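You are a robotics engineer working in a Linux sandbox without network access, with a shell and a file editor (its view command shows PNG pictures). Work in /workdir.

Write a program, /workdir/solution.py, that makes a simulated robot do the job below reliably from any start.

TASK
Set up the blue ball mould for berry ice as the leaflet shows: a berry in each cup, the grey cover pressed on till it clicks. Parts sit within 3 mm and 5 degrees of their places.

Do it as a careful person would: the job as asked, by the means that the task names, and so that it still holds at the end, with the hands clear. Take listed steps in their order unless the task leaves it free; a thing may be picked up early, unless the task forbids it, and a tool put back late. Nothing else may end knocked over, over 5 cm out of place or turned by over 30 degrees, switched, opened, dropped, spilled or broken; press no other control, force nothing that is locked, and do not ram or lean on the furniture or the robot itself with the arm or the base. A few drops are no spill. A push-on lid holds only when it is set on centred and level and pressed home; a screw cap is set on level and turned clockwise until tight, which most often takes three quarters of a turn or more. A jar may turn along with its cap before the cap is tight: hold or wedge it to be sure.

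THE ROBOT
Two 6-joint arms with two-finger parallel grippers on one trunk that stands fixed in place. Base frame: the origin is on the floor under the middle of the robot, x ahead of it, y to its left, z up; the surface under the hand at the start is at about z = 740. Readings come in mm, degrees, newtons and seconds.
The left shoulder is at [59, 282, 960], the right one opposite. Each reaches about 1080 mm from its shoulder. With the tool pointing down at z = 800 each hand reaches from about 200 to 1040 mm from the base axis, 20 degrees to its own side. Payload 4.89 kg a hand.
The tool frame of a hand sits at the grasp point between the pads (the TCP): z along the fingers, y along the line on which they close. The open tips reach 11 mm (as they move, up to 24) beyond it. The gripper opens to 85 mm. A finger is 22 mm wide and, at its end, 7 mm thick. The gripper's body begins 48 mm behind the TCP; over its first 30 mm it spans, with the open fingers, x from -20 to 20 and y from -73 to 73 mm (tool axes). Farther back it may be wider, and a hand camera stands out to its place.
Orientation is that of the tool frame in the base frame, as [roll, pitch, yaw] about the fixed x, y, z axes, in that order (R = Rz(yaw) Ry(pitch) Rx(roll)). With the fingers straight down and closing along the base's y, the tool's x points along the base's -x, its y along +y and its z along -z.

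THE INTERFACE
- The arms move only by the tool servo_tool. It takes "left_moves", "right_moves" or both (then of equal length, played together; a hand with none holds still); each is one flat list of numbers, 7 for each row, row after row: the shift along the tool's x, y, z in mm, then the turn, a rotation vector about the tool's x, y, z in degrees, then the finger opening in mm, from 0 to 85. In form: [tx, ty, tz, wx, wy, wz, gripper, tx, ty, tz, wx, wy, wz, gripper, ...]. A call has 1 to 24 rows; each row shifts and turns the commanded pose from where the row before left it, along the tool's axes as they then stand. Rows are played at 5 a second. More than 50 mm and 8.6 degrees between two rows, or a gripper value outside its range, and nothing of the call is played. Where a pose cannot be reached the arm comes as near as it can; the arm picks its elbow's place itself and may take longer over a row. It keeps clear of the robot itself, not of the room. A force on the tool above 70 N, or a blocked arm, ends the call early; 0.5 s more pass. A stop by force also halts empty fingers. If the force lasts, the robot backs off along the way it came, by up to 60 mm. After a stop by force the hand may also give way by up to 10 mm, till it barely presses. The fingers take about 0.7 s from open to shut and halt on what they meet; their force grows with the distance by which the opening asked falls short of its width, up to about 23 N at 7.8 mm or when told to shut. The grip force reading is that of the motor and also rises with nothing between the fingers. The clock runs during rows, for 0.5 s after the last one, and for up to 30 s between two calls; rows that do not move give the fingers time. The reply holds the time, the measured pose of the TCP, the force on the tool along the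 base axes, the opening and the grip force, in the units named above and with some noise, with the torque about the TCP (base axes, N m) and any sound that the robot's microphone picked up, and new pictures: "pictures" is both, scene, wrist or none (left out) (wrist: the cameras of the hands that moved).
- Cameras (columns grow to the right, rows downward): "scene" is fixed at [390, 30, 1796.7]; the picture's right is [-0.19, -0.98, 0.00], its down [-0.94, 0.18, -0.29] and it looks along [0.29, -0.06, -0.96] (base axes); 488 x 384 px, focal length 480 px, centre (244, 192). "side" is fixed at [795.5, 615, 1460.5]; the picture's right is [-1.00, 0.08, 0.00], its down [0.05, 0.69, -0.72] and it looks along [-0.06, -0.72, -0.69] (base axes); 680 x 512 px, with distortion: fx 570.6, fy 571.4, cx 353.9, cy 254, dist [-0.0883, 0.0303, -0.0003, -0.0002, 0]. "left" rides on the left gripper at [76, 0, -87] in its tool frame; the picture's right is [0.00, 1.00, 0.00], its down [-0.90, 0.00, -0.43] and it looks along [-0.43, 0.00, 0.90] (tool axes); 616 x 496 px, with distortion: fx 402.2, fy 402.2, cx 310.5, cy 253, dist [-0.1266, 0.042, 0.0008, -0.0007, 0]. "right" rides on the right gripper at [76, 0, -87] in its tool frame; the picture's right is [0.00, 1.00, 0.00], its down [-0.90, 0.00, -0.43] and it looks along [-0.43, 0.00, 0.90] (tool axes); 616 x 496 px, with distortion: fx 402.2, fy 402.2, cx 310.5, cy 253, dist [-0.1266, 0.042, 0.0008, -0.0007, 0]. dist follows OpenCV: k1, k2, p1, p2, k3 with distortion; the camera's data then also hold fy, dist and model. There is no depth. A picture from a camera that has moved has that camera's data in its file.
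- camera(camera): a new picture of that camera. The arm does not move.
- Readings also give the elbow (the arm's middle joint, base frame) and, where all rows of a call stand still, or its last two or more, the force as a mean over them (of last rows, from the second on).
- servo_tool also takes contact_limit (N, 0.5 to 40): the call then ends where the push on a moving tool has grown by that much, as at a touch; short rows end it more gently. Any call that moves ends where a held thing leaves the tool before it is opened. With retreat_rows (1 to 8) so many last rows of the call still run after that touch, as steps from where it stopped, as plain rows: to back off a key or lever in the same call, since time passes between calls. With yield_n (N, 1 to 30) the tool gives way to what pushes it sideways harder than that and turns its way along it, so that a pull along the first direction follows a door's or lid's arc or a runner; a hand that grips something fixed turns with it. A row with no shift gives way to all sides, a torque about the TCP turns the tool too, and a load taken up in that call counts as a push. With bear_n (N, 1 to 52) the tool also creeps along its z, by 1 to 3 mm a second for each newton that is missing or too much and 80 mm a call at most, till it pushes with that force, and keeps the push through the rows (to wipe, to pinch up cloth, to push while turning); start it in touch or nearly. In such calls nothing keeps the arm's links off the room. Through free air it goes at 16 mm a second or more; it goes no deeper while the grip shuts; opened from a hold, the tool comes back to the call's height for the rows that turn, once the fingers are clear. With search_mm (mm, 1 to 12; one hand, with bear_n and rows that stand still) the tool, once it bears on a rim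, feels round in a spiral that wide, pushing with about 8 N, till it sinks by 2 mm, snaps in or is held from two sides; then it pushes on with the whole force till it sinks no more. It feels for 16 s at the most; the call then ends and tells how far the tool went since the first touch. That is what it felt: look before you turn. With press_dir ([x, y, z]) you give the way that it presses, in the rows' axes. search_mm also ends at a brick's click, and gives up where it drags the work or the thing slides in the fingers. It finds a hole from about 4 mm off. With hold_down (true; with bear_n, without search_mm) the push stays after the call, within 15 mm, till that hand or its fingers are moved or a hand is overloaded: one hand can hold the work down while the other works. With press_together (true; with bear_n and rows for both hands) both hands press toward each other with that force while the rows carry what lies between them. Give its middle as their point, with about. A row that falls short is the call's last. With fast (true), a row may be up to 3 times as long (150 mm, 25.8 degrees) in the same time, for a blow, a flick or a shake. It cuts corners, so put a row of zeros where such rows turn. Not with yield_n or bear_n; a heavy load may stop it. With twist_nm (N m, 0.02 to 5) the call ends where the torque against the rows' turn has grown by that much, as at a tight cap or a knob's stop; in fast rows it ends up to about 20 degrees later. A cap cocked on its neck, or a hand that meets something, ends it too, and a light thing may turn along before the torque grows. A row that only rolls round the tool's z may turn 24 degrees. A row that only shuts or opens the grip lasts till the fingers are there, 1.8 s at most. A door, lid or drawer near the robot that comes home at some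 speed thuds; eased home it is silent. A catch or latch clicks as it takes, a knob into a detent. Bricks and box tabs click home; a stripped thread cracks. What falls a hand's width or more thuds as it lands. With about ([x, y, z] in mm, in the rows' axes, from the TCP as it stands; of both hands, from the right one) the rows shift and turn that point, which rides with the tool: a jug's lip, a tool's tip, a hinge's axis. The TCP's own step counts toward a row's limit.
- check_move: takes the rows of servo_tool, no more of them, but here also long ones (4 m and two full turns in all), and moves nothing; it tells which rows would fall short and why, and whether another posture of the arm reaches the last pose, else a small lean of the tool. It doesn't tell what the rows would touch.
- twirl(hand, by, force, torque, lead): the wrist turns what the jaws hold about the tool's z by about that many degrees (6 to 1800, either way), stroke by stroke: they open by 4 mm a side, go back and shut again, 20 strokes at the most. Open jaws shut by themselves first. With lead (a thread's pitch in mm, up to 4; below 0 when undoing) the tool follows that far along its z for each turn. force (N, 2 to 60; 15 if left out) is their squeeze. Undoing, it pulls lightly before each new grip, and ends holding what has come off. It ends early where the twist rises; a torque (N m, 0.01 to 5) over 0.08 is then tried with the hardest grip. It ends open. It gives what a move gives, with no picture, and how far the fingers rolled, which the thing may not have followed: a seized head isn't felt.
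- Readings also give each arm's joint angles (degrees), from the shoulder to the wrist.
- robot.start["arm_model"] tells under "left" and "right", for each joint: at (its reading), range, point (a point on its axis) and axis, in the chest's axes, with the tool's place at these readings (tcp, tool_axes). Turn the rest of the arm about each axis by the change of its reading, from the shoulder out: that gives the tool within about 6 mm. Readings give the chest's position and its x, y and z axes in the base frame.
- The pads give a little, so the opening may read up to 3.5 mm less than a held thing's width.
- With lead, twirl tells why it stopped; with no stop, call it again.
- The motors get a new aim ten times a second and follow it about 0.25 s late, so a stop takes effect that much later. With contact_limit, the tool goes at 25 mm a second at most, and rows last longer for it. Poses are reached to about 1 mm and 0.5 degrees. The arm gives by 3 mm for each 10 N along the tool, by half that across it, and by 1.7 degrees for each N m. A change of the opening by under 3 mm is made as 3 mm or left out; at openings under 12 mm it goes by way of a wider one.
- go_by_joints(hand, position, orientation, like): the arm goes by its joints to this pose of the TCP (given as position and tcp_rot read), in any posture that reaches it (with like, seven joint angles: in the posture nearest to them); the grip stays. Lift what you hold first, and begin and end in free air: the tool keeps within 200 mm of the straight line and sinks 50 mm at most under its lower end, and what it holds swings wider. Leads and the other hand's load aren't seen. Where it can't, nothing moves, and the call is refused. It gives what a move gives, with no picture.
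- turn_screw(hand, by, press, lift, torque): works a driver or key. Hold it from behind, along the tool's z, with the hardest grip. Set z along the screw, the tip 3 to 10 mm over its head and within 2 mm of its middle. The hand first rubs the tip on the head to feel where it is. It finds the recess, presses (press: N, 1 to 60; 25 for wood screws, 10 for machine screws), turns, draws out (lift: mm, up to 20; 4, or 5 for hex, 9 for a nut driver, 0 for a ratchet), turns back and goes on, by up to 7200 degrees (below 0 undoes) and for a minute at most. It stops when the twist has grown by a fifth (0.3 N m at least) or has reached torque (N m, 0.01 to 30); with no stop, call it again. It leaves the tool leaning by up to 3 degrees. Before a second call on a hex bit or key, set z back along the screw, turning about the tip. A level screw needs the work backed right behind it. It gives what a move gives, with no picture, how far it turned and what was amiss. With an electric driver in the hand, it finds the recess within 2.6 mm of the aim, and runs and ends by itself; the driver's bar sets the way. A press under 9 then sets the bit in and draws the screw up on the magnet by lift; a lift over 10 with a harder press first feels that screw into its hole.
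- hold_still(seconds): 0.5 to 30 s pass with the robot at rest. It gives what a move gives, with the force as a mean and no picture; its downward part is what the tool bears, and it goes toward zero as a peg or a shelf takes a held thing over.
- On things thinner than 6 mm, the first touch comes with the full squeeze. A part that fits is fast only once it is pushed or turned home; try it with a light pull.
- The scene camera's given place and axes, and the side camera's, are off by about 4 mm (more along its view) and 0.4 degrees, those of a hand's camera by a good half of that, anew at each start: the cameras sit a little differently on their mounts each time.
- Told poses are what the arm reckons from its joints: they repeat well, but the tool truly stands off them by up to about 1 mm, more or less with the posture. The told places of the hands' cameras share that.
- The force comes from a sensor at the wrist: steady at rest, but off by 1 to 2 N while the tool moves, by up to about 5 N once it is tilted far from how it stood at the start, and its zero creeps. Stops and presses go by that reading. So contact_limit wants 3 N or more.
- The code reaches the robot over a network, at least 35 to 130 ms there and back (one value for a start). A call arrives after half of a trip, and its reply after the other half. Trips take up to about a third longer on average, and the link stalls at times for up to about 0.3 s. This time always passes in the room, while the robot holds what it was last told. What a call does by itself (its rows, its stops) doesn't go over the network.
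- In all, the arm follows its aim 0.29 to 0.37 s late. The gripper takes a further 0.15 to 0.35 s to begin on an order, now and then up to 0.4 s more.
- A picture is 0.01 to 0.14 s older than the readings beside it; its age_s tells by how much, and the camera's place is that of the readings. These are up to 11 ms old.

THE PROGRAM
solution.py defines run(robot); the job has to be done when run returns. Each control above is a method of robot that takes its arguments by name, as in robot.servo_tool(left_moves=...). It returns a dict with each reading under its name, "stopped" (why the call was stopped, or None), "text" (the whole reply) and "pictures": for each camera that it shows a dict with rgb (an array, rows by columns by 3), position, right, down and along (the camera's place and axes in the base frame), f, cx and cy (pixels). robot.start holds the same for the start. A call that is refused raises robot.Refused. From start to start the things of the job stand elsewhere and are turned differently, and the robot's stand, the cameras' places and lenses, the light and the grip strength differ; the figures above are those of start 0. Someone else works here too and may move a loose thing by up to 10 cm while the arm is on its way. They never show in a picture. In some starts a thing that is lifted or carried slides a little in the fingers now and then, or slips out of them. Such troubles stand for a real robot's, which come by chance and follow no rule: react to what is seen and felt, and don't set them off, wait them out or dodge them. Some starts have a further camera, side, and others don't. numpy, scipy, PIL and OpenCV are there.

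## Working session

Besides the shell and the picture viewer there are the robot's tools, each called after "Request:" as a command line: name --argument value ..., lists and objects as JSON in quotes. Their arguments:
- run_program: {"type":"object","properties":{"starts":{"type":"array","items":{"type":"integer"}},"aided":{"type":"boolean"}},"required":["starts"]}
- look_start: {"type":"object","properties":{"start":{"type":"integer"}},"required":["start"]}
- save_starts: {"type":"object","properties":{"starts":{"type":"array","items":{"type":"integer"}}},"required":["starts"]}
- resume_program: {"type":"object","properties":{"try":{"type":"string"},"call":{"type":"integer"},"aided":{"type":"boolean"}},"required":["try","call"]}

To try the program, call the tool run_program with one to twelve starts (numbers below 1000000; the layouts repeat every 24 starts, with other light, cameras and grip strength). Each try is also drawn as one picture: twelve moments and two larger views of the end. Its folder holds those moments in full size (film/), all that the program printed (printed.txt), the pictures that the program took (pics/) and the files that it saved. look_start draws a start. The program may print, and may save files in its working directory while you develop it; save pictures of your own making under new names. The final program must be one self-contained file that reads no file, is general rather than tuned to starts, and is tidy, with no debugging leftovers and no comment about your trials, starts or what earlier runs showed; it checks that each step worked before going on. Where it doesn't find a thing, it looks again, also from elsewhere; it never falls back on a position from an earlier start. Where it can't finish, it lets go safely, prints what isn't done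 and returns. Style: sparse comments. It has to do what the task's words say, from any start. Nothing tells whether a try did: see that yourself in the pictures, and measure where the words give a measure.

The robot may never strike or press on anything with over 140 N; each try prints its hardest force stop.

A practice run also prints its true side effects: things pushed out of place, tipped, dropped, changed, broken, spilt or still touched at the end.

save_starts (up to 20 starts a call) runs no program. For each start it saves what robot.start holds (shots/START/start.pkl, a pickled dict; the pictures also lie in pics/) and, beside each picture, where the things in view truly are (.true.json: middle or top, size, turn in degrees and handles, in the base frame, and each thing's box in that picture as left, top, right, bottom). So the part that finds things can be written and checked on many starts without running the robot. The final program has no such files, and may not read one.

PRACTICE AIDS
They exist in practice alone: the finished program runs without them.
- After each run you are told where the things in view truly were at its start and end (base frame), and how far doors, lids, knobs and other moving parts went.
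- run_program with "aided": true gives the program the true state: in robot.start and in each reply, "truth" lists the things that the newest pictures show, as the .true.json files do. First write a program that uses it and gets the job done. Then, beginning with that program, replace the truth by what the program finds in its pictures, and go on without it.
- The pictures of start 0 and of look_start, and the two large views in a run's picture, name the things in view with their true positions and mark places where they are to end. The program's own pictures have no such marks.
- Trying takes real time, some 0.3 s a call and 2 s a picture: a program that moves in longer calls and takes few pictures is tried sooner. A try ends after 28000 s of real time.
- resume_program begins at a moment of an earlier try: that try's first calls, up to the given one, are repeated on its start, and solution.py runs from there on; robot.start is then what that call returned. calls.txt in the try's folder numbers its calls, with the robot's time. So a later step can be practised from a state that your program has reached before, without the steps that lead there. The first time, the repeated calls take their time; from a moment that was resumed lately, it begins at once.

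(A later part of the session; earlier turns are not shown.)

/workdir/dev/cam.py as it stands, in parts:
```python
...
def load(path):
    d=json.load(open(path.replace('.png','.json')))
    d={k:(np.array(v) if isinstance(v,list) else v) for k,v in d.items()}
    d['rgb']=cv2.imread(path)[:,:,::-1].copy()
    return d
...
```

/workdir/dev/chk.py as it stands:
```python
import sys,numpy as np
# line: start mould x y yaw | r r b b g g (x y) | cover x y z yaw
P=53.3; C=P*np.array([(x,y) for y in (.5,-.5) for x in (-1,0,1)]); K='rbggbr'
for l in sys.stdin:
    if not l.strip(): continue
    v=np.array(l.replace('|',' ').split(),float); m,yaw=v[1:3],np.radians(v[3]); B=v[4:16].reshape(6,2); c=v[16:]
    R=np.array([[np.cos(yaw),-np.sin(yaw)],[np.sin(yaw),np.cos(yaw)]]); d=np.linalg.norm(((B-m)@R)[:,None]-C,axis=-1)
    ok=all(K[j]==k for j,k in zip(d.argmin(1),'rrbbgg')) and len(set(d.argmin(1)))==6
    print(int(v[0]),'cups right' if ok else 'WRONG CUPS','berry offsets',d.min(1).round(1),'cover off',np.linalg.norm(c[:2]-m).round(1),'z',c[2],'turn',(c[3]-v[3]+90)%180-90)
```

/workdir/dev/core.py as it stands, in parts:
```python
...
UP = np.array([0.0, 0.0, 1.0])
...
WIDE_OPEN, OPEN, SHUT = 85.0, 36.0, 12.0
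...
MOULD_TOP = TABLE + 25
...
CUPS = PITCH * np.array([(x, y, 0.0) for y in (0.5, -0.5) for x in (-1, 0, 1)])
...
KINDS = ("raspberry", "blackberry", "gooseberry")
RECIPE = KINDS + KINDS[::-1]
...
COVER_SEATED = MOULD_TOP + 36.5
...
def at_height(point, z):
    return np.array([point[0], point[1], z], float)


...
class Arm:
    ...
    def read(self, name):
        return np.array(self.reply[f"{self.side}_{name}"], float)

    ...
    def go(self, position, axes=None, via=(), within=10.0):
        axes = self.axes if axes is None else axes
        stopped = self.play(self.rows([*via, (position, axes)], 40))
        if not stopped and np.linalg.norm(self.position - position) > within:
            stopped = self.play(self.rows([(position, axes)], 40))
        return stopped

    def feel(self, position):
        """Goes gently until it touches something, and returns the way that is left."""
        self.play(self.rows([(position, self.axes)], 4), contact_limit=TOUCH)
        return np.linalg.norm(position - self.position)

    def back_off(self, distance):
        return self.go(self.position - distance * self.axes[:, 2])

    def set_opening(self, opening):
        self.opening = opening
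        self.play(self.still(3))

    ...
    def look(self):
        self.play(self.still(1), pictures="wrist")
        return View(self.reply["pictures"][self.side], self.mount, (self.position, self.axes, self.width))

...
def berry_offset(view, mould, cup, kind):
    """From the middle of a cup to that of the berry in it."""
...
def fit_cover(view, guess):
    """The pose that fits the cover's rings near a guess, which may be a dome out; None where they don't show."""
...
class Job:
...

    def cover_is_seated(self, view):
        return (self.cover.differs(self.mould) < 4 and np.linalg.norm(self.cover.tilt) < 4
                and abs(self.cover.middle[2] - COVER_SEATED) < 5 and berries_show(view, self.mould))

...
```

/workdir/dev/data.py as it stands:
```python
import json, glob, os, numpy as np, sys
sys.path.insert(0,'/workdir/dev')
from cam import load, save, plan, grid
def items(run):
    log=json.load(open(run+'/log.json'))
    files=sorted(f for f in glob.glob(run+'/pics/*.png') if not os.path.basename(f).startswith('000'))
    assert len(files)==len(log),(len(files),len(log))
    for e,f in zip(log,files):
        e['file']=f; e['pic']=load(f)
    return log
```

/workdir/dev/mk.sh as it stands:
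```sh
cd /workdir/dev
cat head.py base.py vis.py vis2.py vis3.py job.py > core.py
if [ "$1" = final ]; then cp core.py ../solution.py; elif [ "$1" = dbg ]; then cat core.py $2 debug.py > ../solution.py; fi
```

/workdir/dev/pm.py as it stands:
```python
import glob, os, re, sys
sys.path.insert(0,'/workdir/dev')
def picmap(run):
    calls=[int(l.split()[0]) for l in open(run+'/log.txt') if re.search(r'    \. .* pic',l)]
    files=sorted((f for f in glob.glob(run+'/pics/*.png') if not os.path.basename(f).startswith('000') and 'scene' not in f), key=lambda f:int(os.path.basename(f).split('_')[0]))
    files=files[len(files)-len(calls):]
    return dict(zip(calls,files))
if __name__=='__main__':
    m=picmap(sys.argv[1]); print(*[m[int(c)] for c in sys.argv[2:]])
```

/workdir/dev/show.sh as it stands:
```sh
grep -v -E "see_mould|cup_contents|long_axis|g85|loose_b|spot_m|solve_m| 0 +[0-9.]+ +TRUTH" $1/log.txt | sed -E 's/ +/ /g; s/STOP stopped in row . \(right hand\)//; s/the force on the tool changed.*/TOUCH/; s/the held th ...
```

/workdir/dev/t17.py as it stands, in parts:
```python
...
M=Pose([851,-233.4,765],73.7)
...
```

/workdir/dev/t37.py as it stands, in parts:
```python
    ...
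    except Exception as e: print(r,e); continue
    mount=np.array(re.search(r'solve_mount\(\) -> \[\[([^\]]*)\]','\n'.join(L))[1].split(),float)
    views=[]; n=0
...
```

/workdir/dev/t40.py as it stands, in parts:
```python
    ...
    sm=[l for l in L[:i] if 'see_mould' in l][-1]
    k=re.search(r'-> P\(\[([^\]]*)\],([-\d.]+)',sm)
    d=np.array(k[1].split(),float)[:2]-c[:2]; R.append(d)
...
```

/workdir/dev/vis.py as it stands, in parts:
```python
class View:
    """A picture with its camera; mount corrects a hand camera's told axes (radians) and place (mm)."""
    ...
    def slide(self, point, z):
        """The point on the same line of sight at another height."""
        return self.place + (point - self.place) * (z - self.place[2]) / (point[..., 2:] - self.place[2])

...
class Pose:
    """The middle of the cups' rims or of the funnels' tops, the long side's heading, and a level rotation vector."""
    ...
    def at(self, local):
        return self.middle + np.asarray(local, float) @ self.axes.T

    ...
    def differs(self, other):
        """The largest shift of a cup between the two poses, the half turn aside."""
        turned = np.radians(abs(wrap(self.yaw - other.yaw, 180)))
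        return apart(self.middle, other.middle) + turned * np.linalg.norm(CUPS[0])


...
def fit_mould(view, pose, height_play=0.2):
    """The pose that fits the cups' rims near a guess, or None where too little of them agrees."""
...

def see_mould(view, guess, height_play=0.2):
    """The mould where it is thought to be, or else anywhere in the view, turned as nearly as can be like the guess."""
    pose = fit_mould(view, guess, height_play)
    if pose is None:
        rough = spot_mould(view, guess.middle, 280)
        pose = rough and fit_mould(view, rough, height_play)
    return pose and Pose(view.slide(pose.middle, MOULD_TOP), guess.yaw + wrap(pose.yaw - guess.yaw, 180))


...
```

Request:
run_program --starts '[130,131,132,133,134,135]'

```text
start 130: the program ran to its end; ended at 424 s after 234 calls; force stops 0; side effects: none; picture: runs/044_start130/film.png
truly, at the start (base frame, mm): blue ball mould middle [731.0, -71.0, 753.0], turned -167.0 degrees; frozen raspberry middle [688.0, 186.0, 759.0], turned 94.0 degrees; frozen raspberry middle [826.0, 281.0, 759.0], turned -56.0 degrees; frozen blackberry middle [848.0, 228.0, 758.0], turned 149.0 degrees; frozen blackberry middle [611.0, 296.0, 750.0], turned -84.0 degrees; frozen gooseberry middle [611.0, 143.0, 752.0], turned 1.0 degrees; frozen gooseberry middle [867.0, 291.0, 760.0], turned -141.0 degrees; grey dome cover middle [712.0, -329.0, 767.0], turned -164.0 degrees; white berry board middle [765.0, 194.0, 745.0], turned -93.0 degrees; green cover board middle [708.0, -384.0, 745.0], turned -75.0 degrees; berry ice leaflet middle [1003.0, -148.0, 873.0], turned -92.0 degrees
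truly, at the end (base frame, mm): blue ball mould middle [732.0, -75.0, 753.0], turned -167.0 degrees; frozen raspberry middle [673.0, -61.0, 755.0], turned 87.0 degrees; frozen raspberry middle [790.0, -89.0, 755.0], turned -86.0 degrees; frozen blackberry middle [726.0, -48.0, 753.0], turned 102.0 degrees; frozen blackberry middle [737.0, -102.0, 753.0], turned -77.0 degrees; frozen gooseberry middle [777.0, -36.0, 756.0], turned -17.0 degrees; frozen gooseberry middle [686.0, -113.0, 756.0], turned -165.0 degrees; grey dome cover middle [732.0, -75.0, 780.0], turned -167.0 degrees; green cover board middle [708.0, -384.0, 745.0], turned -75.0 degrees
The cover has clicked on. Each cup holds its berry, at most 1.5 mm off its middle.

start 131: the program ran to its end; ended at 399 s after 226 calls; force stops 0; side effects: none; picture: runs/044_start131/film.png
truly, at the start (base frame, mm): blue ball mould middle [789.0, -116.0, 753.0], turned -67.0 degrees; frozen raspberry middle [773.0, 153.0, 759.0], turned 93.0 degrees; frozen raspberry middle [681.0, 143.0, 759.0], turned -142.0 degrees; frozen blackberry middle [877.0, 89.0, 758.0], turned 91.0 degrees; frozen blackberry middle [805.0, 241.0, 758.0], turned 63.0 degrees; frozen gooseberry middle [687.0, 72.0, 760.0], turned 38.0 degrees; frozen gooseberry middle [814.0, 133.0, 760.0], turned -20.0 degrees; grey dome cover middle [790.0, -383.0, 767.0], turned -71.0 degrees; white berry board middle [779.0, 154.0, 745.0], turned -90.0 degrees; green cover board middle [790.0, -383.0, 745.0], turned -71.0 degrees
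truly, at the end (base frame, mm): blue ball mould middle [793.0, -119.0, 753.0], turned -68.0 degrees; frozen raspberry middle [797.0, -61.0, 755.0], turned 88.0 degrees; frozen raspberry middle [788.0, -178.0, 755.0], turned -173.0 degrees; frozen blackberry middle [820.0, -110.0, 753.0], turned 103.0 degrees; frozen blackberry middle [769.0, -129.0, 753.0], turned 106.0 degrees; frozen gooseberry middle [837.0, -160.0, 756.0], turned 16.0 degrees; frozen gooseberry middle [748.0, -81.0, 756.0], turned -32.0 degrees; grey dome cover middle [793.0, -119.0, 780.0], turned -68.0 degrees
The cover has clicked on. Each cup holds its berry, at most 1.6 mm off its middle.

start 132: the program ran to its end; ended at 475 s after 257 calls; force stops 0; side effects: none; picture: runs/044_start132/film.png
truly, at the start (base frame, mm): blue ball mould middle [879.0, -118.0, 753.0], turned -14.0 degrees; frozen raspberry middle [849.0, 255.0, 759.0], turned -163.0 degrees; frozen raspberry middle [740.0, 347.0, 750.0], turned 156.0 degrees; frozen blackberry middle [974.0, 170.0, 750.0], turned -72.0 degrees; frozen blackberry middle [823.0, 305.0, 758.0], turned -30.0 degrees; frozen gooseberry middle [912.0, 114.0, 760.0], turned 98.0 degrees; frozen gooseberry middle [751.0, 237.0, 760.0], turned 107.0 degrees; grey dome cover middle [811.0, -366.0, 767.0], turned -68.0 degrees; green cover board middle [810.0, -366.0, 745.0], turned -68.0 degrees; white berry board middle [828.0, 209.0, 745.0], turned -85.0 degrees
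truly, at the end (base frame, mm): blue ball mould middle [879.0, -120.0, 753.0], turned -14.0 degrees; frozen raspberry middle [834.0, -80.0, 755.0], turned 171.0 degrees; frozen raspberry middle [925.0, -160.0, 753.0], turned -159.0 degrees; frozen blackberry middle [886.0, -94.0, 753.0], turned -81.0 degrees; frozen blackberry middle [874.0, -146.0, 753.0], turned -80.0 degrees; frozen gooseberry middle [937.0, -108.0, 756.0], turned 84.0 degrees; frozen gooseberry middle [823.0, -133.0, 756.0], turned 84.0 degrees; grey dome cover middle [879.0, -119.0, 780.0], turned -15.0 degrees
The cover has clicked on. Each cup holds its berry, at most 1.9 mm off its middle.

start 133: the program ran to its end; ended at 410 s after 223 calls; force stops 0; side effects: none; picture: runs/044_start133/film.png
truly, at the start (base frame, mm): blue ball mould middle [857.0, -115.0, 753.0], turned 171.0 degrees; frozen raspberry middle [768.0, 176.0, 759.0], turned -79.0 degrees; frozen raspberry middle [929.0, 83.0, 751.0], turned -13.0 degrees; frozen blackberry middle [877.0, 228.0, 758.0], turned 134.0 degrees; frozen blackberry middle [662.0, 30.0, 750.0], turned 135.0 degrees; frozen gooseberry middle [713.0, 48.0, 760.0], turned -83.0 degrees; frozen gooseberry middle [752.0, 249.0, 760.0], turned -136.0 degrees; grey dome cover middle [816.0, -422.0, 767.0], turned -103.0 degrees; white berry board middle [795.0, 150.0, 745.0], turned -90.0 degrees
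truly, at the end (base frame, mm): blue ball mould middle [857.0, -116.0, 753.0], turned 172.0 degrees; frozen raspberry middle [907.0, -150.0, 755.0], turned -99.0 degrees; frozen raspberry middle [809.0, -82.0, 755.0], turned -20.0 degrees; frozen blackberry middle [854.0, -142.0, 753.0], turned 105.0 degrees; frozen blackberry middle [862.0, -90.0, 753.0], turned 106.0 degrees; frozen gooseberry middle [914.0, -98.0, 756.0], turned -95.0 degrees; frozen gooseberry middle [801.0, -135.0, 756.0], turned -170.0 degrees; grey dome cover middle [857.0, -116.0, 780.0], turned 172.0 degrees
The cover has clicked on. Each cup holds its berry, at most 1.0 mm off its middle.

start 134: the program ran to its end; ended at 332 s after 192 calls; force stops 0; side effects: none; picture: runs/044_start134/film.png
truly, at the start (base frame, mm): blue ball mould middle [676.0, -149.0, 753.0], turned -139.0 degrees; frozen raspberry middle [687.0, 134.0, 759.0], turned 107.0 degrees; frozen raspberry middle [820.0, 149.0, 759.0], turned -149.0 degrees; frozen blackberry middle [641.0, 132.0, 758.0], turned -62.0 degrees; frozen blackberry middle [777.0, 65.0, 758.0], turned 166.0 degrees; frozen gooseberry middle [681.0, 20.0, 752.0], turned -176.0 degrees; frozen gooseberry middle [771.0, 258.0, 760.0], turned -162.0 degrees; grey dome cover middle [756.0, -427.0, 767.0], turned -99.0 degrees; white berry board middle [736.0, 166.0, 745.0], turned -86.0 degrees; green cover board middle [756.0, -427.0, 745.0], turned -99.0 degrees
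truly, at the end (base frame, mm): blue ball mould middle [678.0, -147.0, 753.0], turned -138.0 degrees; frozen raspberry middle [730.0, -127.0, 755.0], turned 84.0 degrees; frozen raspberry middle [621.0, -163.0, 755.0], turned -154.0 degrees; frozen blackberry middle [691.0, -163.0, 753.0], turned -80.0 degrees; frozen blackberry middle [663.0, -123.0, 753.0], turned 103.0 degrees; frozen gooseberry middle [698.0, -90.0, 756.0], turned 175.0 degrees; frozen gooseberry middle [653.0, -198.0, 756.0], turned 164.0 degrees; grey dome cover middle [678.0, -147.0, 780.0], turned 42.0 degrees; green cover board middle [756.0, -427.0, 745.0], turned -99.0 degrees
The cover has clicked on. Each cup holds its berry, at most 1.6 mm off its middle.

start 135: the program ran to its end; ended at 439 s after 240 calls; force stops 0; side effects: none; picture: runs/044_start135/film.png
truly, at the start (base frame, mm): blue ball mould middle [828.0, -56.0, 753.0], turned -172.0 degrees; frozen raspberry middle [703.0, 91.0, 759.0], turned 98.0 degrees; frozen raspberry middle [723.0, 301.0, 759.0], turned 46.0 degrees; frozen blackberry middle [724.0, 241.0, 758.0], turned -179.0 degrees; frozen blackberry middle [894.0, 268.0, 758.0], turned -125.0 degrees; frozen gooseberry middle [794.0, 322.0, 752.0], turned -125.0 degrees; frozen gooseberry middle [741.0, 83.0, 760.0], turned 174.0 degrees; grey dome cover middle [804.0, -293.0, 767.0], turned -113.0 degrees; white berry board middle [800.0, 185.0, 745.0], turned -96.0 degrees
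truly, at the end (base frame, mm): blue ball mould middle [829.0, -55.0, 753.0], turned -171.0 degrees; frozen raspberry middle [772.0, -36.0, 755.0], turned 107.0 degrees; frozen raspberry middle [884.0, -75.0, 755.0], turned 15.0 degrees; frozen blackberry middle [826.0, -29.0, 753.0], turned 100.0 degrees; frozen blackberry middle [833.0, -81.0, 753.0], turned -75.0 degrees; frozen gooseberry middle [781.0, -90.0, 756.0], turned 124.0 degrees; frozen gooseberry middle [877.0, -21.0, 756.0], turned -146.0 degrees; grey dome cover middle [829.0, -55.0, 780.0], turned -171.0 degrees
The cover has clicked on. Each cup holds its berry, at most 1.7 mm off its middle.
```

```bash
cd /workdir && python3 dev/chk.py <<'E'
130 732 -75 -167 | 673 -61 790 -89 726 -48 737 -102 777 -36 686 -113 | 732 -75 780 -167
131 793 -119 -68 | 797 -61 788 -178 820 -110 769 -129 837 -160 748 -81 | 793 -119 780 -68
132 879 -120 -14 | 834 -80 925 -160 886 -94 874 -146 937 -108 823 -133 | 879 -119 780 -15
133 857 -116 172 | 907 -150 809 -82 854 -142 862 -90 914 -98 801 -135 | 857 -116 780 172
134 678 -147 -138 | 730 -127 621 -163 691 -163 663 -123 698 -90 653 -198 | 678 -147 780 42
135 829 -55 -171 | 772 -36 884 -75 826 -29 833 -81 781 -90 877 -21 | 829 -55 780 -171
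E
cat runs/044_start134/calls.txt | tail -32 | cut -c1-160; ls runs/044_start134/pics | tail -12
```

```text
130 cups right berry offsets [1.1 0.1 1.  1.4 1.4 0.1] cover off 0.0 z 780.0 turn 0.0
131 cups right berry offsets [1.6 0.5 2.5 0.7 1.7 1.5] cover off 0.0 z 780.0 turn 0.0
132 cups right berry offsets [1.3 1.4 0.6 1.5 1.  2.2] cover off 1.0 z 780.0 turn -1.0
133 cups right berry offsets [0.9 1.1 0.8 1.3 1.1 0.5] cover off 0.0 z 780.0 turn 0.0
134 cups right berry offsets [6.8 0.5 6.2 5.1 2.3 5.5] cover off 0.0 z 780.0 turn 0.0
135 cups right berry offsets [1.  2.7 1.2 0.4 0.6 0.8] cover off 0.0 z 780.0 turn 0.0
161 281.9 s servo_tool
162 282.7 s servo_tool
163 285.0 s servo_tool
164 286.6 s servo_tool
165 288.2 s servo_tool
166 293.3 s servo_tool
167 294.1 s servo_tool
168 295.8 s servo_tool
169 297.3 s servo_tool
170 299.0 s servo_tool
171 300.0 s servo_tool
172 302.1 s servo_tool
173 302.9 s servo_tool
174 305.5 s servo_tool
175 306.3 s servo_tool
176 308.9 s servo_tool
177 310.6 s servo_tool
178 311.5 s servo_tool
179 312.3 s servo_tool
180 313.2 s servo_tool
181 315.0 s servo_tool
182 316.5 s servo_tool
183 317.3 s servo_tool
184 318.2 s servo_tool
185 320.2 s servo_tool
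186 321.2 s servo_tool
187 322.7 s servo_tool
188 323.5 s servo_tool
189 326.0 s servo_tool
190 326.9 s servo_tool
191 328.6 s servo_tool
192 331.8 s servo_tool
195_right.json
195_right.png
201_right.json
201_right.png
208_right.json
208_right.png
210_right.json
210_right.png
224_right.json
224_right.png
226_right.json
226_right.png
```

View /workdir/runs/044_start134/film.png

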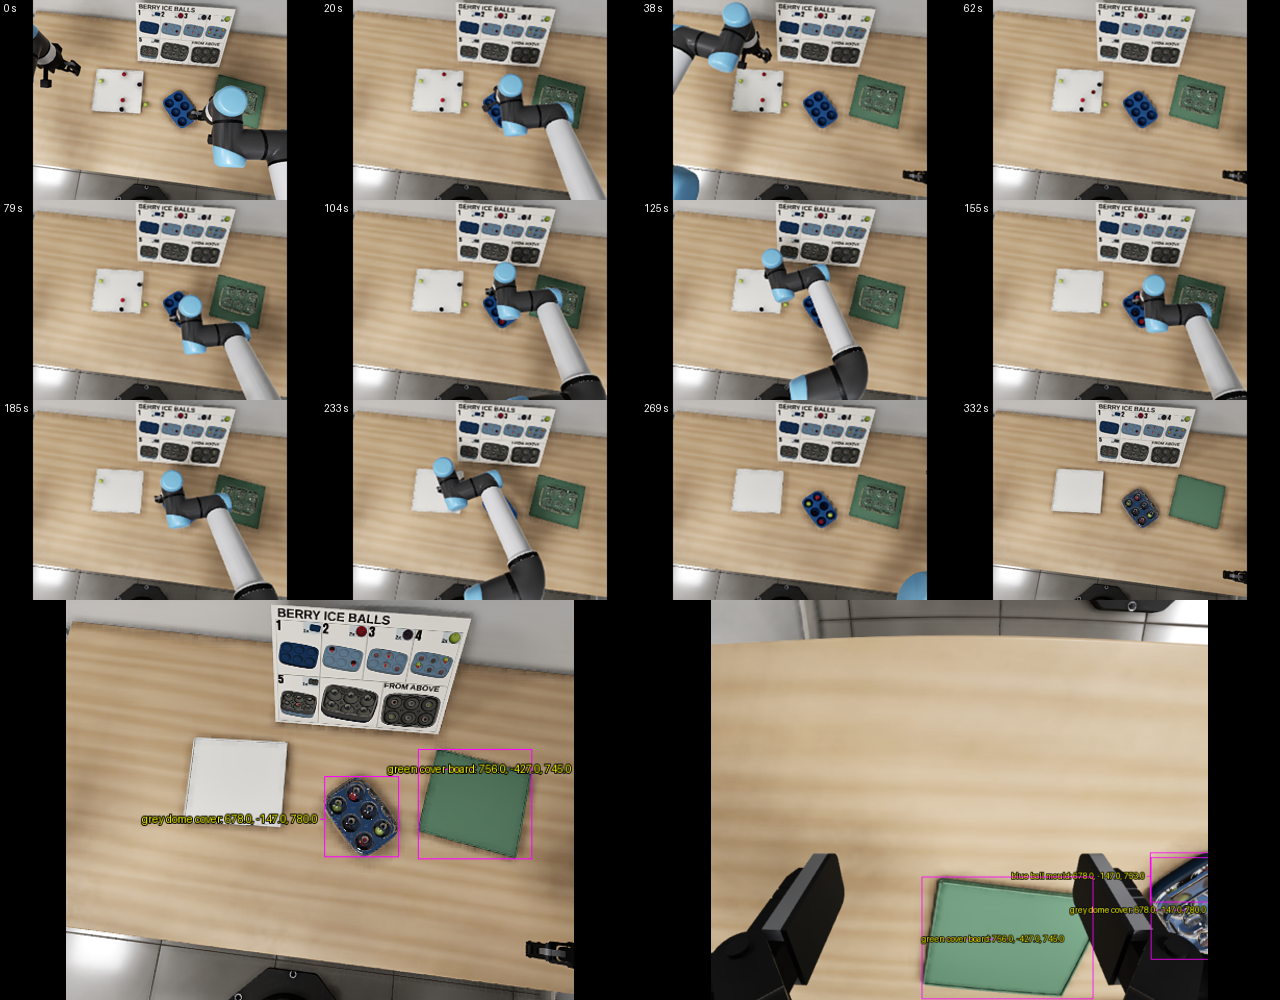

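```bash
cd /workdir && ls runs/044_start134/pics/*.png | tail -12 && cat dev/mont.py && python3 - <<'E'
import glob,cv2,numpy as np
F=sorted(glob.glob('runs/044_start134/pics/*.png'))[-6:]
I=[cv2.imread(f) for f in F]
for f,i in zip(F,I): cv2.putText(i,f.split('/')[-1],(5,25),0,0.8,(0,0,255),2)
cv2.imwrite('v/a.png',np.vstack([np.hstack(I[:3]),np.hstack(I[3:])]))
E
```

```text
runs/044_start134/pics/182_scene.png
runs/044_start134/pics/184_right.png
runs/044_start134/pics/186_right.png
runs/044_start134/pics/189_right.png
runs/044_start134/pics/191_right.png
runs/044_start134/pics/193_right.png
runs/044_start134/pics/195_right.png
runs/044_start134/pics/201_right.png
runs/044_start134/pics/208_right.png
runs/044_start134/pics/210_right.png
runs/044_start134/pics/224_right.png
runs/044_start134/pics/226_right.png
import sys, numpy as np, cv2
out, cols, scale, flip = sys.argv[1], int(sys.argv[2]), float(sys.argv[3]), int(sys.argv[4])
ims=[]
for f in sys.argv[5:]:
    im=cv2.imread(f)
    if flip: im=im[::-1,::-1].copy()
    im=cv2.resize(im,None,fx=scale,fy=scale,interpolation=cv2.INTER_CUBIC if scale>1 else cv2.INTER_AREA)
    cv2.putText(im,'/'.join(f.split('/')[-3::2]),(4,16),0,0.5,(0,0,255),1)
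    ims.append(im)
h=max(i.shape[0] for i in ims); w=max(i.shape[1] for i in ims)
ims=[cv2.copyMakeBorder(i,0,h-i.shape[0],0,w-i.shape[1],0) for i in ims]
while len(ims)%cols: ims.append(np.zeros_like(ims[0]))
cv2.imwrite(out,np.vstack([np.hstack(ims[i:i+cols]) for i in range(0,len(ims),cols)]))
```

View /workdir/v/a.png

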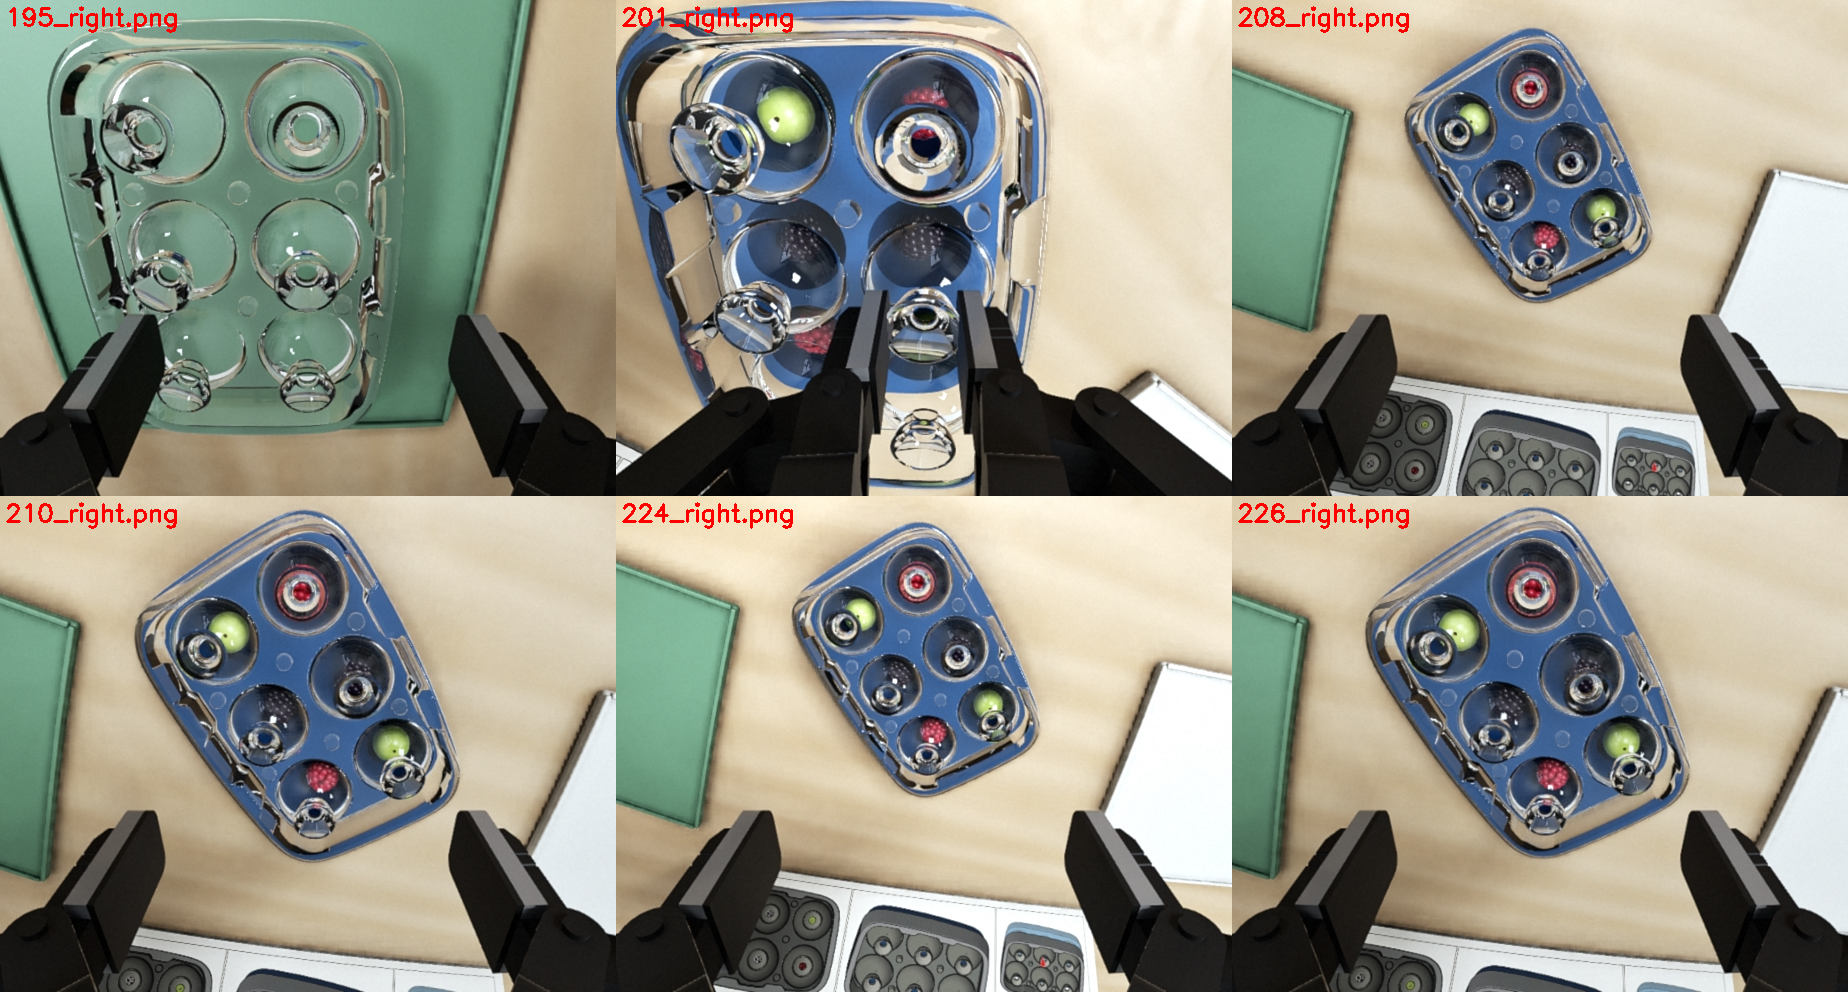

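```bash
cd /workdir && sed -n 146,176p runs/044_start134/calls.txt | tr '\n' ';'; echo; for n in 180 182 184 186 189 191 193 195 201 208; do f=$(ls runs/044_start134/pics/${n}_*.json 2>/dev/null); [ -n "$f" ] && python3 -c "
import json;d=json.load(open('$f'));print($n,{k:d[k] for k in d if k in('position','time_s','t','age_s')})"; done; ls runs/044_start134/pics/*.png | tail -16 | xargs -n1 basename | tr '\n' ' '
cat > dev/x17.py <<'E'


def run(robot):
    T = robot.start.get('truth') or []
    print(robot.start['t'], robot.start['right_position'], robot.start['right_ft_force'])
E
sh dev/mk.sh dbg x17.py
```

```text
146 246.6 s servo_tool;147 247.5 s servo_tool;148 248.5 s servo_tool;149 251.3 s servo_tool;150 251.4 s camera;151 258.1 s servo_tool;152 259.8 s servo_tool;153 263.6 s servo_tool;154 264.5 s servo_tool;155 269.1 s servo_tool;156 270.0 s servo_tool;157 273.6 s servo_tool;158 274.4 s servo_tool;159 276.8 s servo_tool;160 277.6 s servo_tool;161 281.9 s servo_tool;162 282.7 s servo_tool;163 285.0 s servo_tool;164 286.6 s servo_tool;165 288.2 s servo_tool;166 293.3 s servo_tool;167 294.1 s servo_tool;168 295.8 s servo_tool;169 297.3 s servo_tool;170 299.0 s servo_tool;171 300.0 s servo_tool;172 302.1 s servo_tool;173 302.9 s servo_tool;174 305.5 s servo_tool;175 306.3 s servo_tool;176 308.9 s servo_tool;
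182 {'position': [438.6, -78.8, 1812.0], 'age_s': 0.096}
184 {'position': [830.2, -34.5, 1021.3], 'age_s': 0.086}
186 {'position': [601.5, -159.7, 1059.2], 'age_s': 0.088}
189 {'position': [751.9, -569.8, 1056.9], 'age_s': 0.11}
191 {'position': [745.4, -342.5, 1058.5], 'age_s': 0.114}
193 {'position': [681.3, -410.0, 988.6], 'age_s': 0.099}
195 {'position': [794.0, -354.3, 917.7], 'age_s': 0.087}
201 {'position': [602.5, -174.5, 924.3], 'age_s': 0.101}
208 {'position': [602.3, -161.2, 1058.2], 'age_s': 0.107}
163_right.png 165_right.png 172_right.png 179_right.png 182_scene.png 184_right.png 186_right.png 189_right.png 191_right.png 193_right.png 195_right.png 201_right.png 208_right.png 210_right.png 224_right.png 226_right.png 
```

Request:
resume_program --try "044_start134" --call 167 --aided true

```text
start 134: the program ran to its end; ended at 294 s after 0 calls; force stops 0; side effects: berry cover is still touched; picture: runs/045_start134/film.png
truly, at the start (base frame, mm): blue ball mould middle [676.0, -149.0, 753.0], turned -139.0 degrees; frozen raspberry middle [687.0, 134.0, 759.0], turned 107.0 degrees; frozen raspberry middle [820.0, 149.0, 759.0], turned -149.0 degrees; frozen blackberry middle [641.0, 132.0, 758.0], turned -62.0 degrees; frozen blackberry middle [777.0, 65.0, 758.0], turned 166.0 degrees; frozen gooseberry middle [681.0, 20.0, 752.0], turned -176.0 degrees; frozen gooseberry middle [771.0, 258.0, 760.0], turned -162.0 degrees; grey dome cover middle [756.0, -427.0, 767.0], turned -99.0 degrees; white berry board middle [736.0, 166.0, 745.0], turned -86.0 degrees; green cover board middle [756.0, -427.0, 745.0], turned -99.0 degrees
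truly, at the end (base frame, mm): blue ball mould middle [676.0, -146.0, 753.0], turned -138.0 degrees; frozen raspberry middle [732.0, -130.0, 755.0], turned 85.0 degrees; frozen raspberry middle [618.0, -161.0, 755.0], turned -152.0 degrees; frozen blackberry middle [695.0, -165.0, 754.0], turned -77.0 degrees; frozen blackberry middle [658.0, -126.0, 753.0], turned 93.0 degrees; frozen gooseberry middle [697.0, -90.0, 756.0], turned 175.0 degrees; frozen gooseberry middle [654.0, -201.0, 756.0], turned 165.0 degrees; grey dome cover middle [675.0, -143.0, 802.0], turned 42.0 degrees; white berry board middle [736.0, 166.0, 745.0], turned -86.0 degrees; green cover board middle [756.0, -427.0, 745.0], turned -99.0 degrees; berry ice leaflet middle [1012.0, -113.0, 873.0], turned -88.0 degrees
294.1 [658.7, -124.1, 837.7] [0.2, -0.1, -0.5]
nudges None events
```

Request:
resume_program --try "044_start134" --call 169 --aided true

```text
start 134: the program ran to its end; ended at 297 s after 0 calls; force stops 0; side effects: berry cover is still touched; picture: runs/046_start134/film.png
truly, at the start (base frame, mm): blue ball mould middle [676.0, -149.0, 753.0], turned -139.0 degrees; frozen raspberry middle [687.0, 134.0, 759.0], turned 107.0 degrees; frozen raspberry middle [820.0, 149.0, 759.0], turned -149.0 degrees; frozen blackberry middle [641.0, 132.0, 758.0], turned -62.0 degrees; frozen blackberry middle [777.0, 65.0, 758.0], turned 166.0 degrees; frozen gooseberry middle [681.0, 20.0, 752.0], turned -176.0 degrees; frozen gooseberry middle [771.0, 258.0, 760.0], turned -162.0 degrees; grey dome cover middle [756.0, -427.0, 767.0], turned -99.0 degrees; white berry board middle [736.0, 166.0, 745.0], turned -86.0 degrees; green cover board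 middle [756.0, -427.0, 745.0], turned -99.0 degrees
truly, at the end (base frame, mm): blue ball mould middle [676.0, -146.0, 753.0], turned -138.0 degrees; frozen raspberry middle [618.0, -161.0, 755.0], turned -152.0 degrees; grey dome cover middle [675.0, -145.0, 789.0], turned 42.0 degrees; white berry board middle [736.0, 166.0, 745.0], turned -86.0 degrees; green cover board middle [756.0, -427.0, 745.0], turned -99.0 degrees; berry ice leaflet middle [1012.0, -113.0, 873.0], turned -88.0 degrees
297.3 [658.3, -125.7, 823.8] [-0.1, 0.3, -0.6]
nudges None events
```

Request:
resume_program --try "044_start134" --call 171 --aided true

```text
start 134: the program ran to its end; ended at 300 s after 0 calls; force stops 0; side effects: none; picture: runs/047_start134/film.png
truly, at the start (base frame, mm): blue ball mould middle [676.0, -149.0, 753.0], turned -139.0 degrees; frozen raspberry middle [687.0, 134.0, 759.0], turned 107.0 degrees; frozen raspberry middle [820.0, 149.0, 759.0], turned -149.0 degrees; frozen blackberry middle [641.0, 132.0, 758.0], turned -62.0 degrees; frozen blackberry middle [777.0, 65.0, 758.0], turned 166.0 degrees; frozen gooseberry middle [681.0, 20.0, 752.0], turned -176.0 degrees; frozen gooseberry middle [771.0, 258.0, 760.0], turned -162.0 degrees; grey dome cover middle [756.0, -427.0, 767.0], turned -99.0 degrees; white berry board middle [736.0, 166.0, 745.0], turned -86.0 degrees; green cover board middle [756.0, -427.0, 745.0], turned -99.0 degrees
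truly, at the end (base frame, mm): blue ball mould middle [677.0, -147.0, 753.0], turned -138.0 degrees; frozen raspberry middle [620.0, -163.0, 755.0], turned -154.0 degrees; frozen blackberry middle [662.0, -123.0, 753.0], turned 103.0 degrees; grey dome cover middle [677.0, -147.0, 782.0], turned 42.0 degrees; white berry board middle [736.0, 166.0, 745.0], turned -86.0 degrees; green cover board middle [756.0, -427.0, 745.0], turned -99.0 degrees; berry ice leaflet middle [1012.0, -113.0, 873.0], turned -88.0 degrees
300.0 [658.1, -125.8, 873.4] [0.1, 0.4, 0.1]
nudges None events
```

```bash
cd /workdir && cat > dev/x17.py <<'E'


def run(robot):
    print(robot.start['stopped'])
    job = Job(robot); arm = job.right; arm.opening = SHUT
    goal = arm.position - 12 * UP
    for _ in range(4):
        short = arm.feel(goal)
        print(f"{short:.1f}", arm.position, arm.read('ft_force'), arm.read('ft_torque'), arm.width, arm.reply['stopped'])
    arm.set_opening(OPEN); arm.back_off(50); arm.go(arm.position + 100 * UP); arm.look()
E
sh dev/mk.sh dbg x17.py
for r in runs/03[678]_*; do n=$(grep -n "berries_show" $r/log.txt | head -1 | cut -d: -f1); echo $r $(tail -n +$n $r/log.txt | head -12 | grep -E "    \. |feel" | sed -n 2,3p | sed -E 's/ +/ /g; s/stopped in row//; s/\(right hand\).*much/T/; s/feel\(right,[^)]*\)//' | cut -c1-150); done
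```

```text
runs/036_start10 260 442.1 . r n5 g12 [726.3 -56.2 816. ] w21.7 gf24 F[-0.3 -0.7 0.6] HELD [ -0.2 -27.7 34. ] t0 STOP 5 T as was asked; the commanded pose now l 260 442.1 -> 3.70
runs/036_start11 218 390.8 . r n5 g12 [ 812.6 -104.9 817.3] w21.5 gf30 F[ 0.1 -0.2 -0.6] HELD [ 0.2 -26.6 33.3] t1 STOP 5 T as was asked; the commanded pose now l 218 390.8 -> 4.47
runs/036_start12 335 598.1 . r n5 g12 [887.2 -95.1 815.1] w21.7 gf20 F[-0.3 0.5 0.5] HELD [ 1.4 -26.5 32.8] t0 STOP 5 T as was asked; the commanded pose now l 335 598.1 -> 2.51
runs/036_start7 241 463.3 . r n5 g12 [876.2 -66.7 818. ] w21.6 gf23 F[ 0.5 -0.1 0.6] HELD [ 0.9 -27. 33. ] t0 STOP 5 T as was asked; the commanded pose now l 241 463.3 -> 5.29
runs/036_start8 197 348.5 . r n5 g12 [ 757. -113.4 815.7] w21.6 gf26 F[-2.2 0.8 0.2] HELD [ -0.6 -26.2 33.7] t0 STOP 5 T as was asked; the commanded pose now l 197 348.5 -> 3.42
runs/036_start9 213 409.0 . r n5 g12 [ 684.1 -108.6 816.2] w21.7 gf28 F[0.2 1. 2.5] HELD [ 0.3 -27.3 34.1] t0 213 409.0 -> 1.62
runs/037_start13 206 379.7 . r n5 g12 [861.6 -89.7 817.6] w21.6 gf28 F[ 0.2 -0.8 -0.4] HELD [ -0.4 -26.4 33.7] t0 STOP 5 T as was asked; the commanded pose now l 206 379.7 -> 5.28
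runs/037_start14 197 352.5 . r n5 g12 [ 656.7 -125.8 814.1] w21.6 gf29 F[ 0. -1. 1.1] HELD [ -0.7 -26.4 32.2] t0 STOP 5 T as was asked; the commanded pose now l 197 352.5 -> 1.01
runs/037_start15 219 416.4 . r n5 g12 [825.2 -29.9 814.5] w21.4 gf24 F[ 0.8 -1. 0.6] HELD [ 0. -27.6 32.3] t0 STOP 5 T as was asked; the commanded pose now l 219 416.4 -> 2.71
runs/037_start16 260 490.1 . r n5 g12 [ 929.8 -146.8 815.3] w21.6 gf32 F[ 0. -0.7 0.2] HELD [ 2.2 -26.8 33.3] t0 STOP 5 T as was asked; the commanded pose now l 260 490.1 -> 3.13
runs/037_start17 167 311.3 . r n5 g12 [ 775.4 -210.2 818.4] w21.6 gf35 F[ 0.1 -0.1 -1.5] HELD [ 1.2 -26.4 34.4] t0 STOP 5 T as was asked; the commanded pose now l 167 311.3 -> 4.08
runs/037_start18 197 351.2 . r n5 g12 [ 748.8 -193.4 815.4] w21.6 gf35 F[-0.2 0.3 -0.1] HELD [ 0.5 -26.5 33.6] t1 STOP 5 T as was asked; the commanded pose now l 197 351.2 -> 2.59
runs/038_start19 211 379.4 . r n5 g12 [ 675.2 -156.8 817.7] w21.7 gf28 F[ 0.4 0.3 -1.8] HELD [ 1.3 -26.2 34.8] t0 STOP 5 T as was asked; the commanded pose now l 211 379.4 -> 4.40
runs/038_start20 181 332.8 . r n5 g12 [ 836.7 -166.8 815.4] w21.5 gf21 F[1.4 1. 1.6] HELD [ -0.3 -26.4 33.4] t0 STOP 5 T as was asked; the commanded pose now l 181 332.8 -> 3.43
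runs/038_start21 198 359.6 . r n5 g12 [ 723.6 -149.6 817. ] w21.6 gf37 F[ 0.5 0. -0.4] HELD [ -0.1 -27.1 32.9] t1 STOP 5 T as was asked; the commanded pose now l 198 359.6 -> 4.74
runs/038_start22 199 377.6 . r n5 g12 [ 852.9 -214. 819.8] w21.6 gf33 F[-0.3 -0.7 -0.8] HELD [ -0.2 -26.4 34.8] t0 STOP 5 T as was asked; the commanded pose now l 199 377.6 -> 5.68
runs/038_start23 181 329.5 . r n5 g12 [ 818.8 -112.1 815.8] w21.7 gf28 F[0.1 0.1 1.4] HELD [ -0.9 -26.4 33.8] t0 STOP 5 T as was asked; the commanded pose now l 181 329.5 -> 2.27
```

Request:
resume_program --try "044_start134" --call 169 --aided true

```text
start 134: the program ran to its end; ended at 307 s after 8 calls; force stops 0; side effects: none; picture: runs/048_start134/film.png
truly, at the start (base frame, mm): blue ball mould middle [676.0, -149.0, 753.0], turned -139.0 degrees; frozen raspberry middle [687.0, 134.0, 759.0], turned 107.0 degrees; frozen raspberry middle [820.0, 149.0, 759.0], turned -149.0 degrees; frozen blackberry middle [641.0, 132.0, 758.0], turned -62.0 degrees; frozen blackberry middle [777.0, 65.0, 758.0], turned 166.0 degrees; frozen gooseberry middle [681.0, 20.0, 752.0], turned -176.0 degrees; frozen gooseberry middle [771.0, 258.0, 760.0], turned -162.0 degrees; grey dome cover middle [756.0, -427.0, 767.0], turned -99.0 degrees; white berry board middle [736.0, 166.0, 745.0], turned -86.0 degrees; green cover board middle [756.0, -427.0, 745.0], turned -99.0 degrees
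truly, at the end (base frame, mm): blue ball mould middle [676.0, -146.0, 753.0], turned -138.0 degrees; frozen raspberry middle [618.0, -161.0, 755.0], turned -152.0 degrees; frozen blackberry middle [695.0, -165.0, 754.0], turned -78.0 degrees; frozen blackberry middle [659.0, -126.0, 753.0], turned 93.0 degrees; frozen gooseberry middle [654.0, -200.0, 756.0], turned 165.0 degrees; grey dome cover middle [676.0, -145.0, 782.0], turned 42.0 degrees; berry ice leaflet middle [1012.0, -113.0, 873.0], turned -88.0 degrees; white berry board middle [736.0, 166.0, 745.0], turned -86.0 degrees; green cover board middle [756.0, -427.0, 745.0], turned -99.0 degrees
stopped in row 5 (right hand): the force on the tool changed by as much as was asked; the commanded pose now lies on the row's line, as far along as the tool got
9.1 [ 658.4 -125.6  820.9] [ 0.1  0.4 -0.8] [-0.  0.  0.] 21.7 stopped in row 3 (right hand): the force on the tool changed by as much as was asked; the commanded pose now lies on the row's line, as far along as the tool got
3.2 [ 658.7 -125.5  815. ] [0.1 0.4 1.2] [-0.  -0.1  0. ] 21.7 stopped in row 3 (right hand): the force on the tool changed by as much as was asked; the commanded pose now lies on the row's line, as far along as the tool got
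3.2 [ 658.4 -125.5  815. ] [-0.5  0.3  1.8] [-0.  -0.1  0. ] 21.7 stopped in row 1 (right hand): the force on the tool changed by as much as was asked; the commanded pose now lies on the row's line, as far along as the tool got
3.2 [ 658.4 -125.4  815. ] [0.1 0.2 1.5] [0.1 0.  0. ] 21.7 stopped in row 1 (right hand): the force on the tool changed by as much as was asked; the commanded pose now lies on the row's line, as far along as the tool got
nudges [0, 0, 0, 0, 0, 0] events
```

```bash
cd /workdir && cat > dev/t41.py <<'E'
from t3 import *
import re,glob,pickle
from pm import picmap
R=[]
for r in sorted(glob.glob('runs/03[678]_*')):
    m=picmap(r); L=open(r+'/log.txt').read().split('\n')
    mount=np.array(re.search(r'solve_mount\(\) -> \[\[([^\]]*)\]','\n'.join(L))[1].split(),float)
    i0=[i for i,l in enumerate(L) if 'INSPECT' in l][-1]; n0=int(L[i0].split()[0])
    k=re.search(r'-> P\(\[([^\]]*)\],([-\d.]+)',[l for l in L[:i0] if 'see_mould' in l][-1])
    v=View(load(m[n0]),mount); M0=see_mould(v,Pose(np.array(k[1].split(),float),float(k[2])))
    pre=[berry_offset(v,M0,c,RECIPE[c]) for c in range(6)]
    n=[int(l.split()[0]) for l in L[i0:] if 'cover_is_seated' in l and 'True' in l][0]
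    v=View(load(m[n]),mount); M=fit_mould(v,M0)
    if not M: print(r,'no mould'); continue
    s=''
    for c in range(6):
        d=(berry_offset(v,M,c,RECIPE[c])-pre[c])[:2]; q=M.at(CUPS[c])-v.place; sl=np.linalg.norm(q[:2])/-q[2]
        s+=f' {RECIPE[c][0]}{sl:.2f}:{np.linalg.norm(d):.1f}'; R.append((KINDS.index(RECIPE[c]),sl,*d))
    print(r[5:],f'{M.differs(M0):.1f}',s)
R=np.array(R)
for k in range(3):
    for lo,hi in ((0,.3),(.3,.42),(.42,1)):
        e=R[(R[:,0]==k)&(R[:,1]>=lo)&(R[:,1]<hi),2:]
        if len(e): print(KINDS[k],lo,hi,len(e),e.mean(0),e.std(0))
E
python3 dev/t41.py
```

```text
runs/036_start10 no mould
runs/036_start11 no mould
runs/036_start12 no mould
runs/036_start7 no mould
runs/036_start8 no mould
runs/036_start9 no mould
runs/037_start13 no mould
runs/037_start14 no mould
runs/037_start15 no mould
runs/037_start16 no mould
runs/037_start17 no mould
runs/037_start18 no mould
runs/038_start19 no mould
runs/038_start20 no mould
runs/038_start21 no mould
runs/038_start22 no mould
runs/038_start23 no mouldTraceback (most recent call last):
  File "/workdir/dev/t41.py", line 23, in <module>
    e=R[(R[:,0]==k)&(R[:,1]>=lo)&(R[:,1]<hi),2:]
         ~^^^^^
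IndexError: too many indices for array: array is 1-dimensional, but 2 were indexed
```

```bash
cd /workdir && python3 - <<'E'
s=open('dev/t41.py').read()
s=s.replace("M=fit_mould(v,M0)","C=fit_cover(v,Pose(at_height(M0.middle,COVER_SEATED),M0.yaw)); M=C and Pose(at_height(v.slide(C.middle,COVER_SEATED+2),MOULD_TOP),C.yaw)")
open('dev/t41.py','w').write(s)
E
python3 dev/t41.py
```

```text
036_start10 1.2  r0.17:0.6 b0.36:8.5 g0.59:0.6 g0.13:1.2 b0.35:0.7 r0.58:0.3
036_start11 1.3  r0.49:1.9 b0.45:1.1 g0.55:0.2 g0.27:2.2 b0.21:9.4 r0.37:1.2
036_start12 1.0  r0.28:0.8 b0.41:3.0 g0.60:1.5 g0.07:2.7 b0.30:0.7 r0.54:1.5
036_start7 1.5  r0.15:4.0 b0.35:3.9 g0.58:0.7 g0.15:1.7 b0.35:1.1 r0.58:0.9
036_start8 0.2  r0.32:0.9 b0.42:2.4 g0.61:0.4 g0.08:4.6 b0.29:11.4 r0.52:0.2
036_start9 2.2  r0.54:1.2 b0.46:1.5 g0.50:1.3 g0.36:1.1 b0.23:9.8 r0.30:0.9
037_start13 1.3  r0.25:2.1 b0.39:0.7 g0.60:1.3 g0.08:1.2 b0.31:1.8 r0.55:1.3
037_start14 1.3  r0.09:1.9 b0.31:7.7 g0.55:1.7 g0.31:0.9 b0.43:1.1 r0.62:1.3
037_start15 0.6  r0.20:1.3 b0.38:3.4 g0.60:0.6 g0.12:3.3 b0.35:0.3 r0.58:0.6
037_start16 1.4  r0.38:1.0 b0.43:0.6 g0.58:1.1 g0.15:6.2 b0.24:8.0 r0.46:0.8
037_start17 1.0  r0.25:0.8 b0.21:13.2 g0.39:1.0 g0.46:0.5 b0.45:0.9 r0.55:0.6
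037_start18 0.6  r0.27:0.5 b0.41:1.1 g0.61:0.5 g0.08:2.3 b0.32:1.8 r0.55:0.3
038_start19 1.4  r0.19:0.5 b0.23:12.3 g0.43:0.4 g0.42:0.7 b0.44:1.3 r0.57:0.4
038_start20 1.8  r0.16:0.9 b0.36:13.9 g0.59:0.9 g0.15:0.8 b0.36:1.3 r0.59:0.3
038_start21 0.6  r0.13:1.1 b0.34:1.3 g0.57:0.6 g0.18:1.2 b0.36:1.1 r0.59:0.3
038_start22 0.7  r0.28:0.6 b0.40:0.6 g0.59:0.4 g0.07:2.4 b0.29:4.8 r0.53:0.3
038_start23 1.2  r0.22:0.7 b0.23:7.9 g0.42:0.7 g0.44:0.2 b0.45:0.8 r0.57:0.5
raspberry 0 0.3 14 [0.84 0.05] [0.96 0.77]
raspberry 0.3 0.42 3 [ 0.31 -0.17] [0.32 0.95]
raspberry 0.42 1 17 [0.4  0.15] [0.64 0.46]
blackberry 0 0.3 9 [8.48 0.26] [3.91 0.77]
blackberry 0.3 0.42 17 [2.17 0.89] [3.93 1.1 ]
blackberry 0.42 1 8 [0.68 0.71] [0.67 0.53]
gooseberry 0 0.3 12 [1.53 1.07] [1.83 1.29]
gooseberry 0.3 0.42 5 [-0.06  0.05] [0.65 0.6 ]
gooseberry 0.42 1 17 [0.37 0.25] [0.55 0.53]
```

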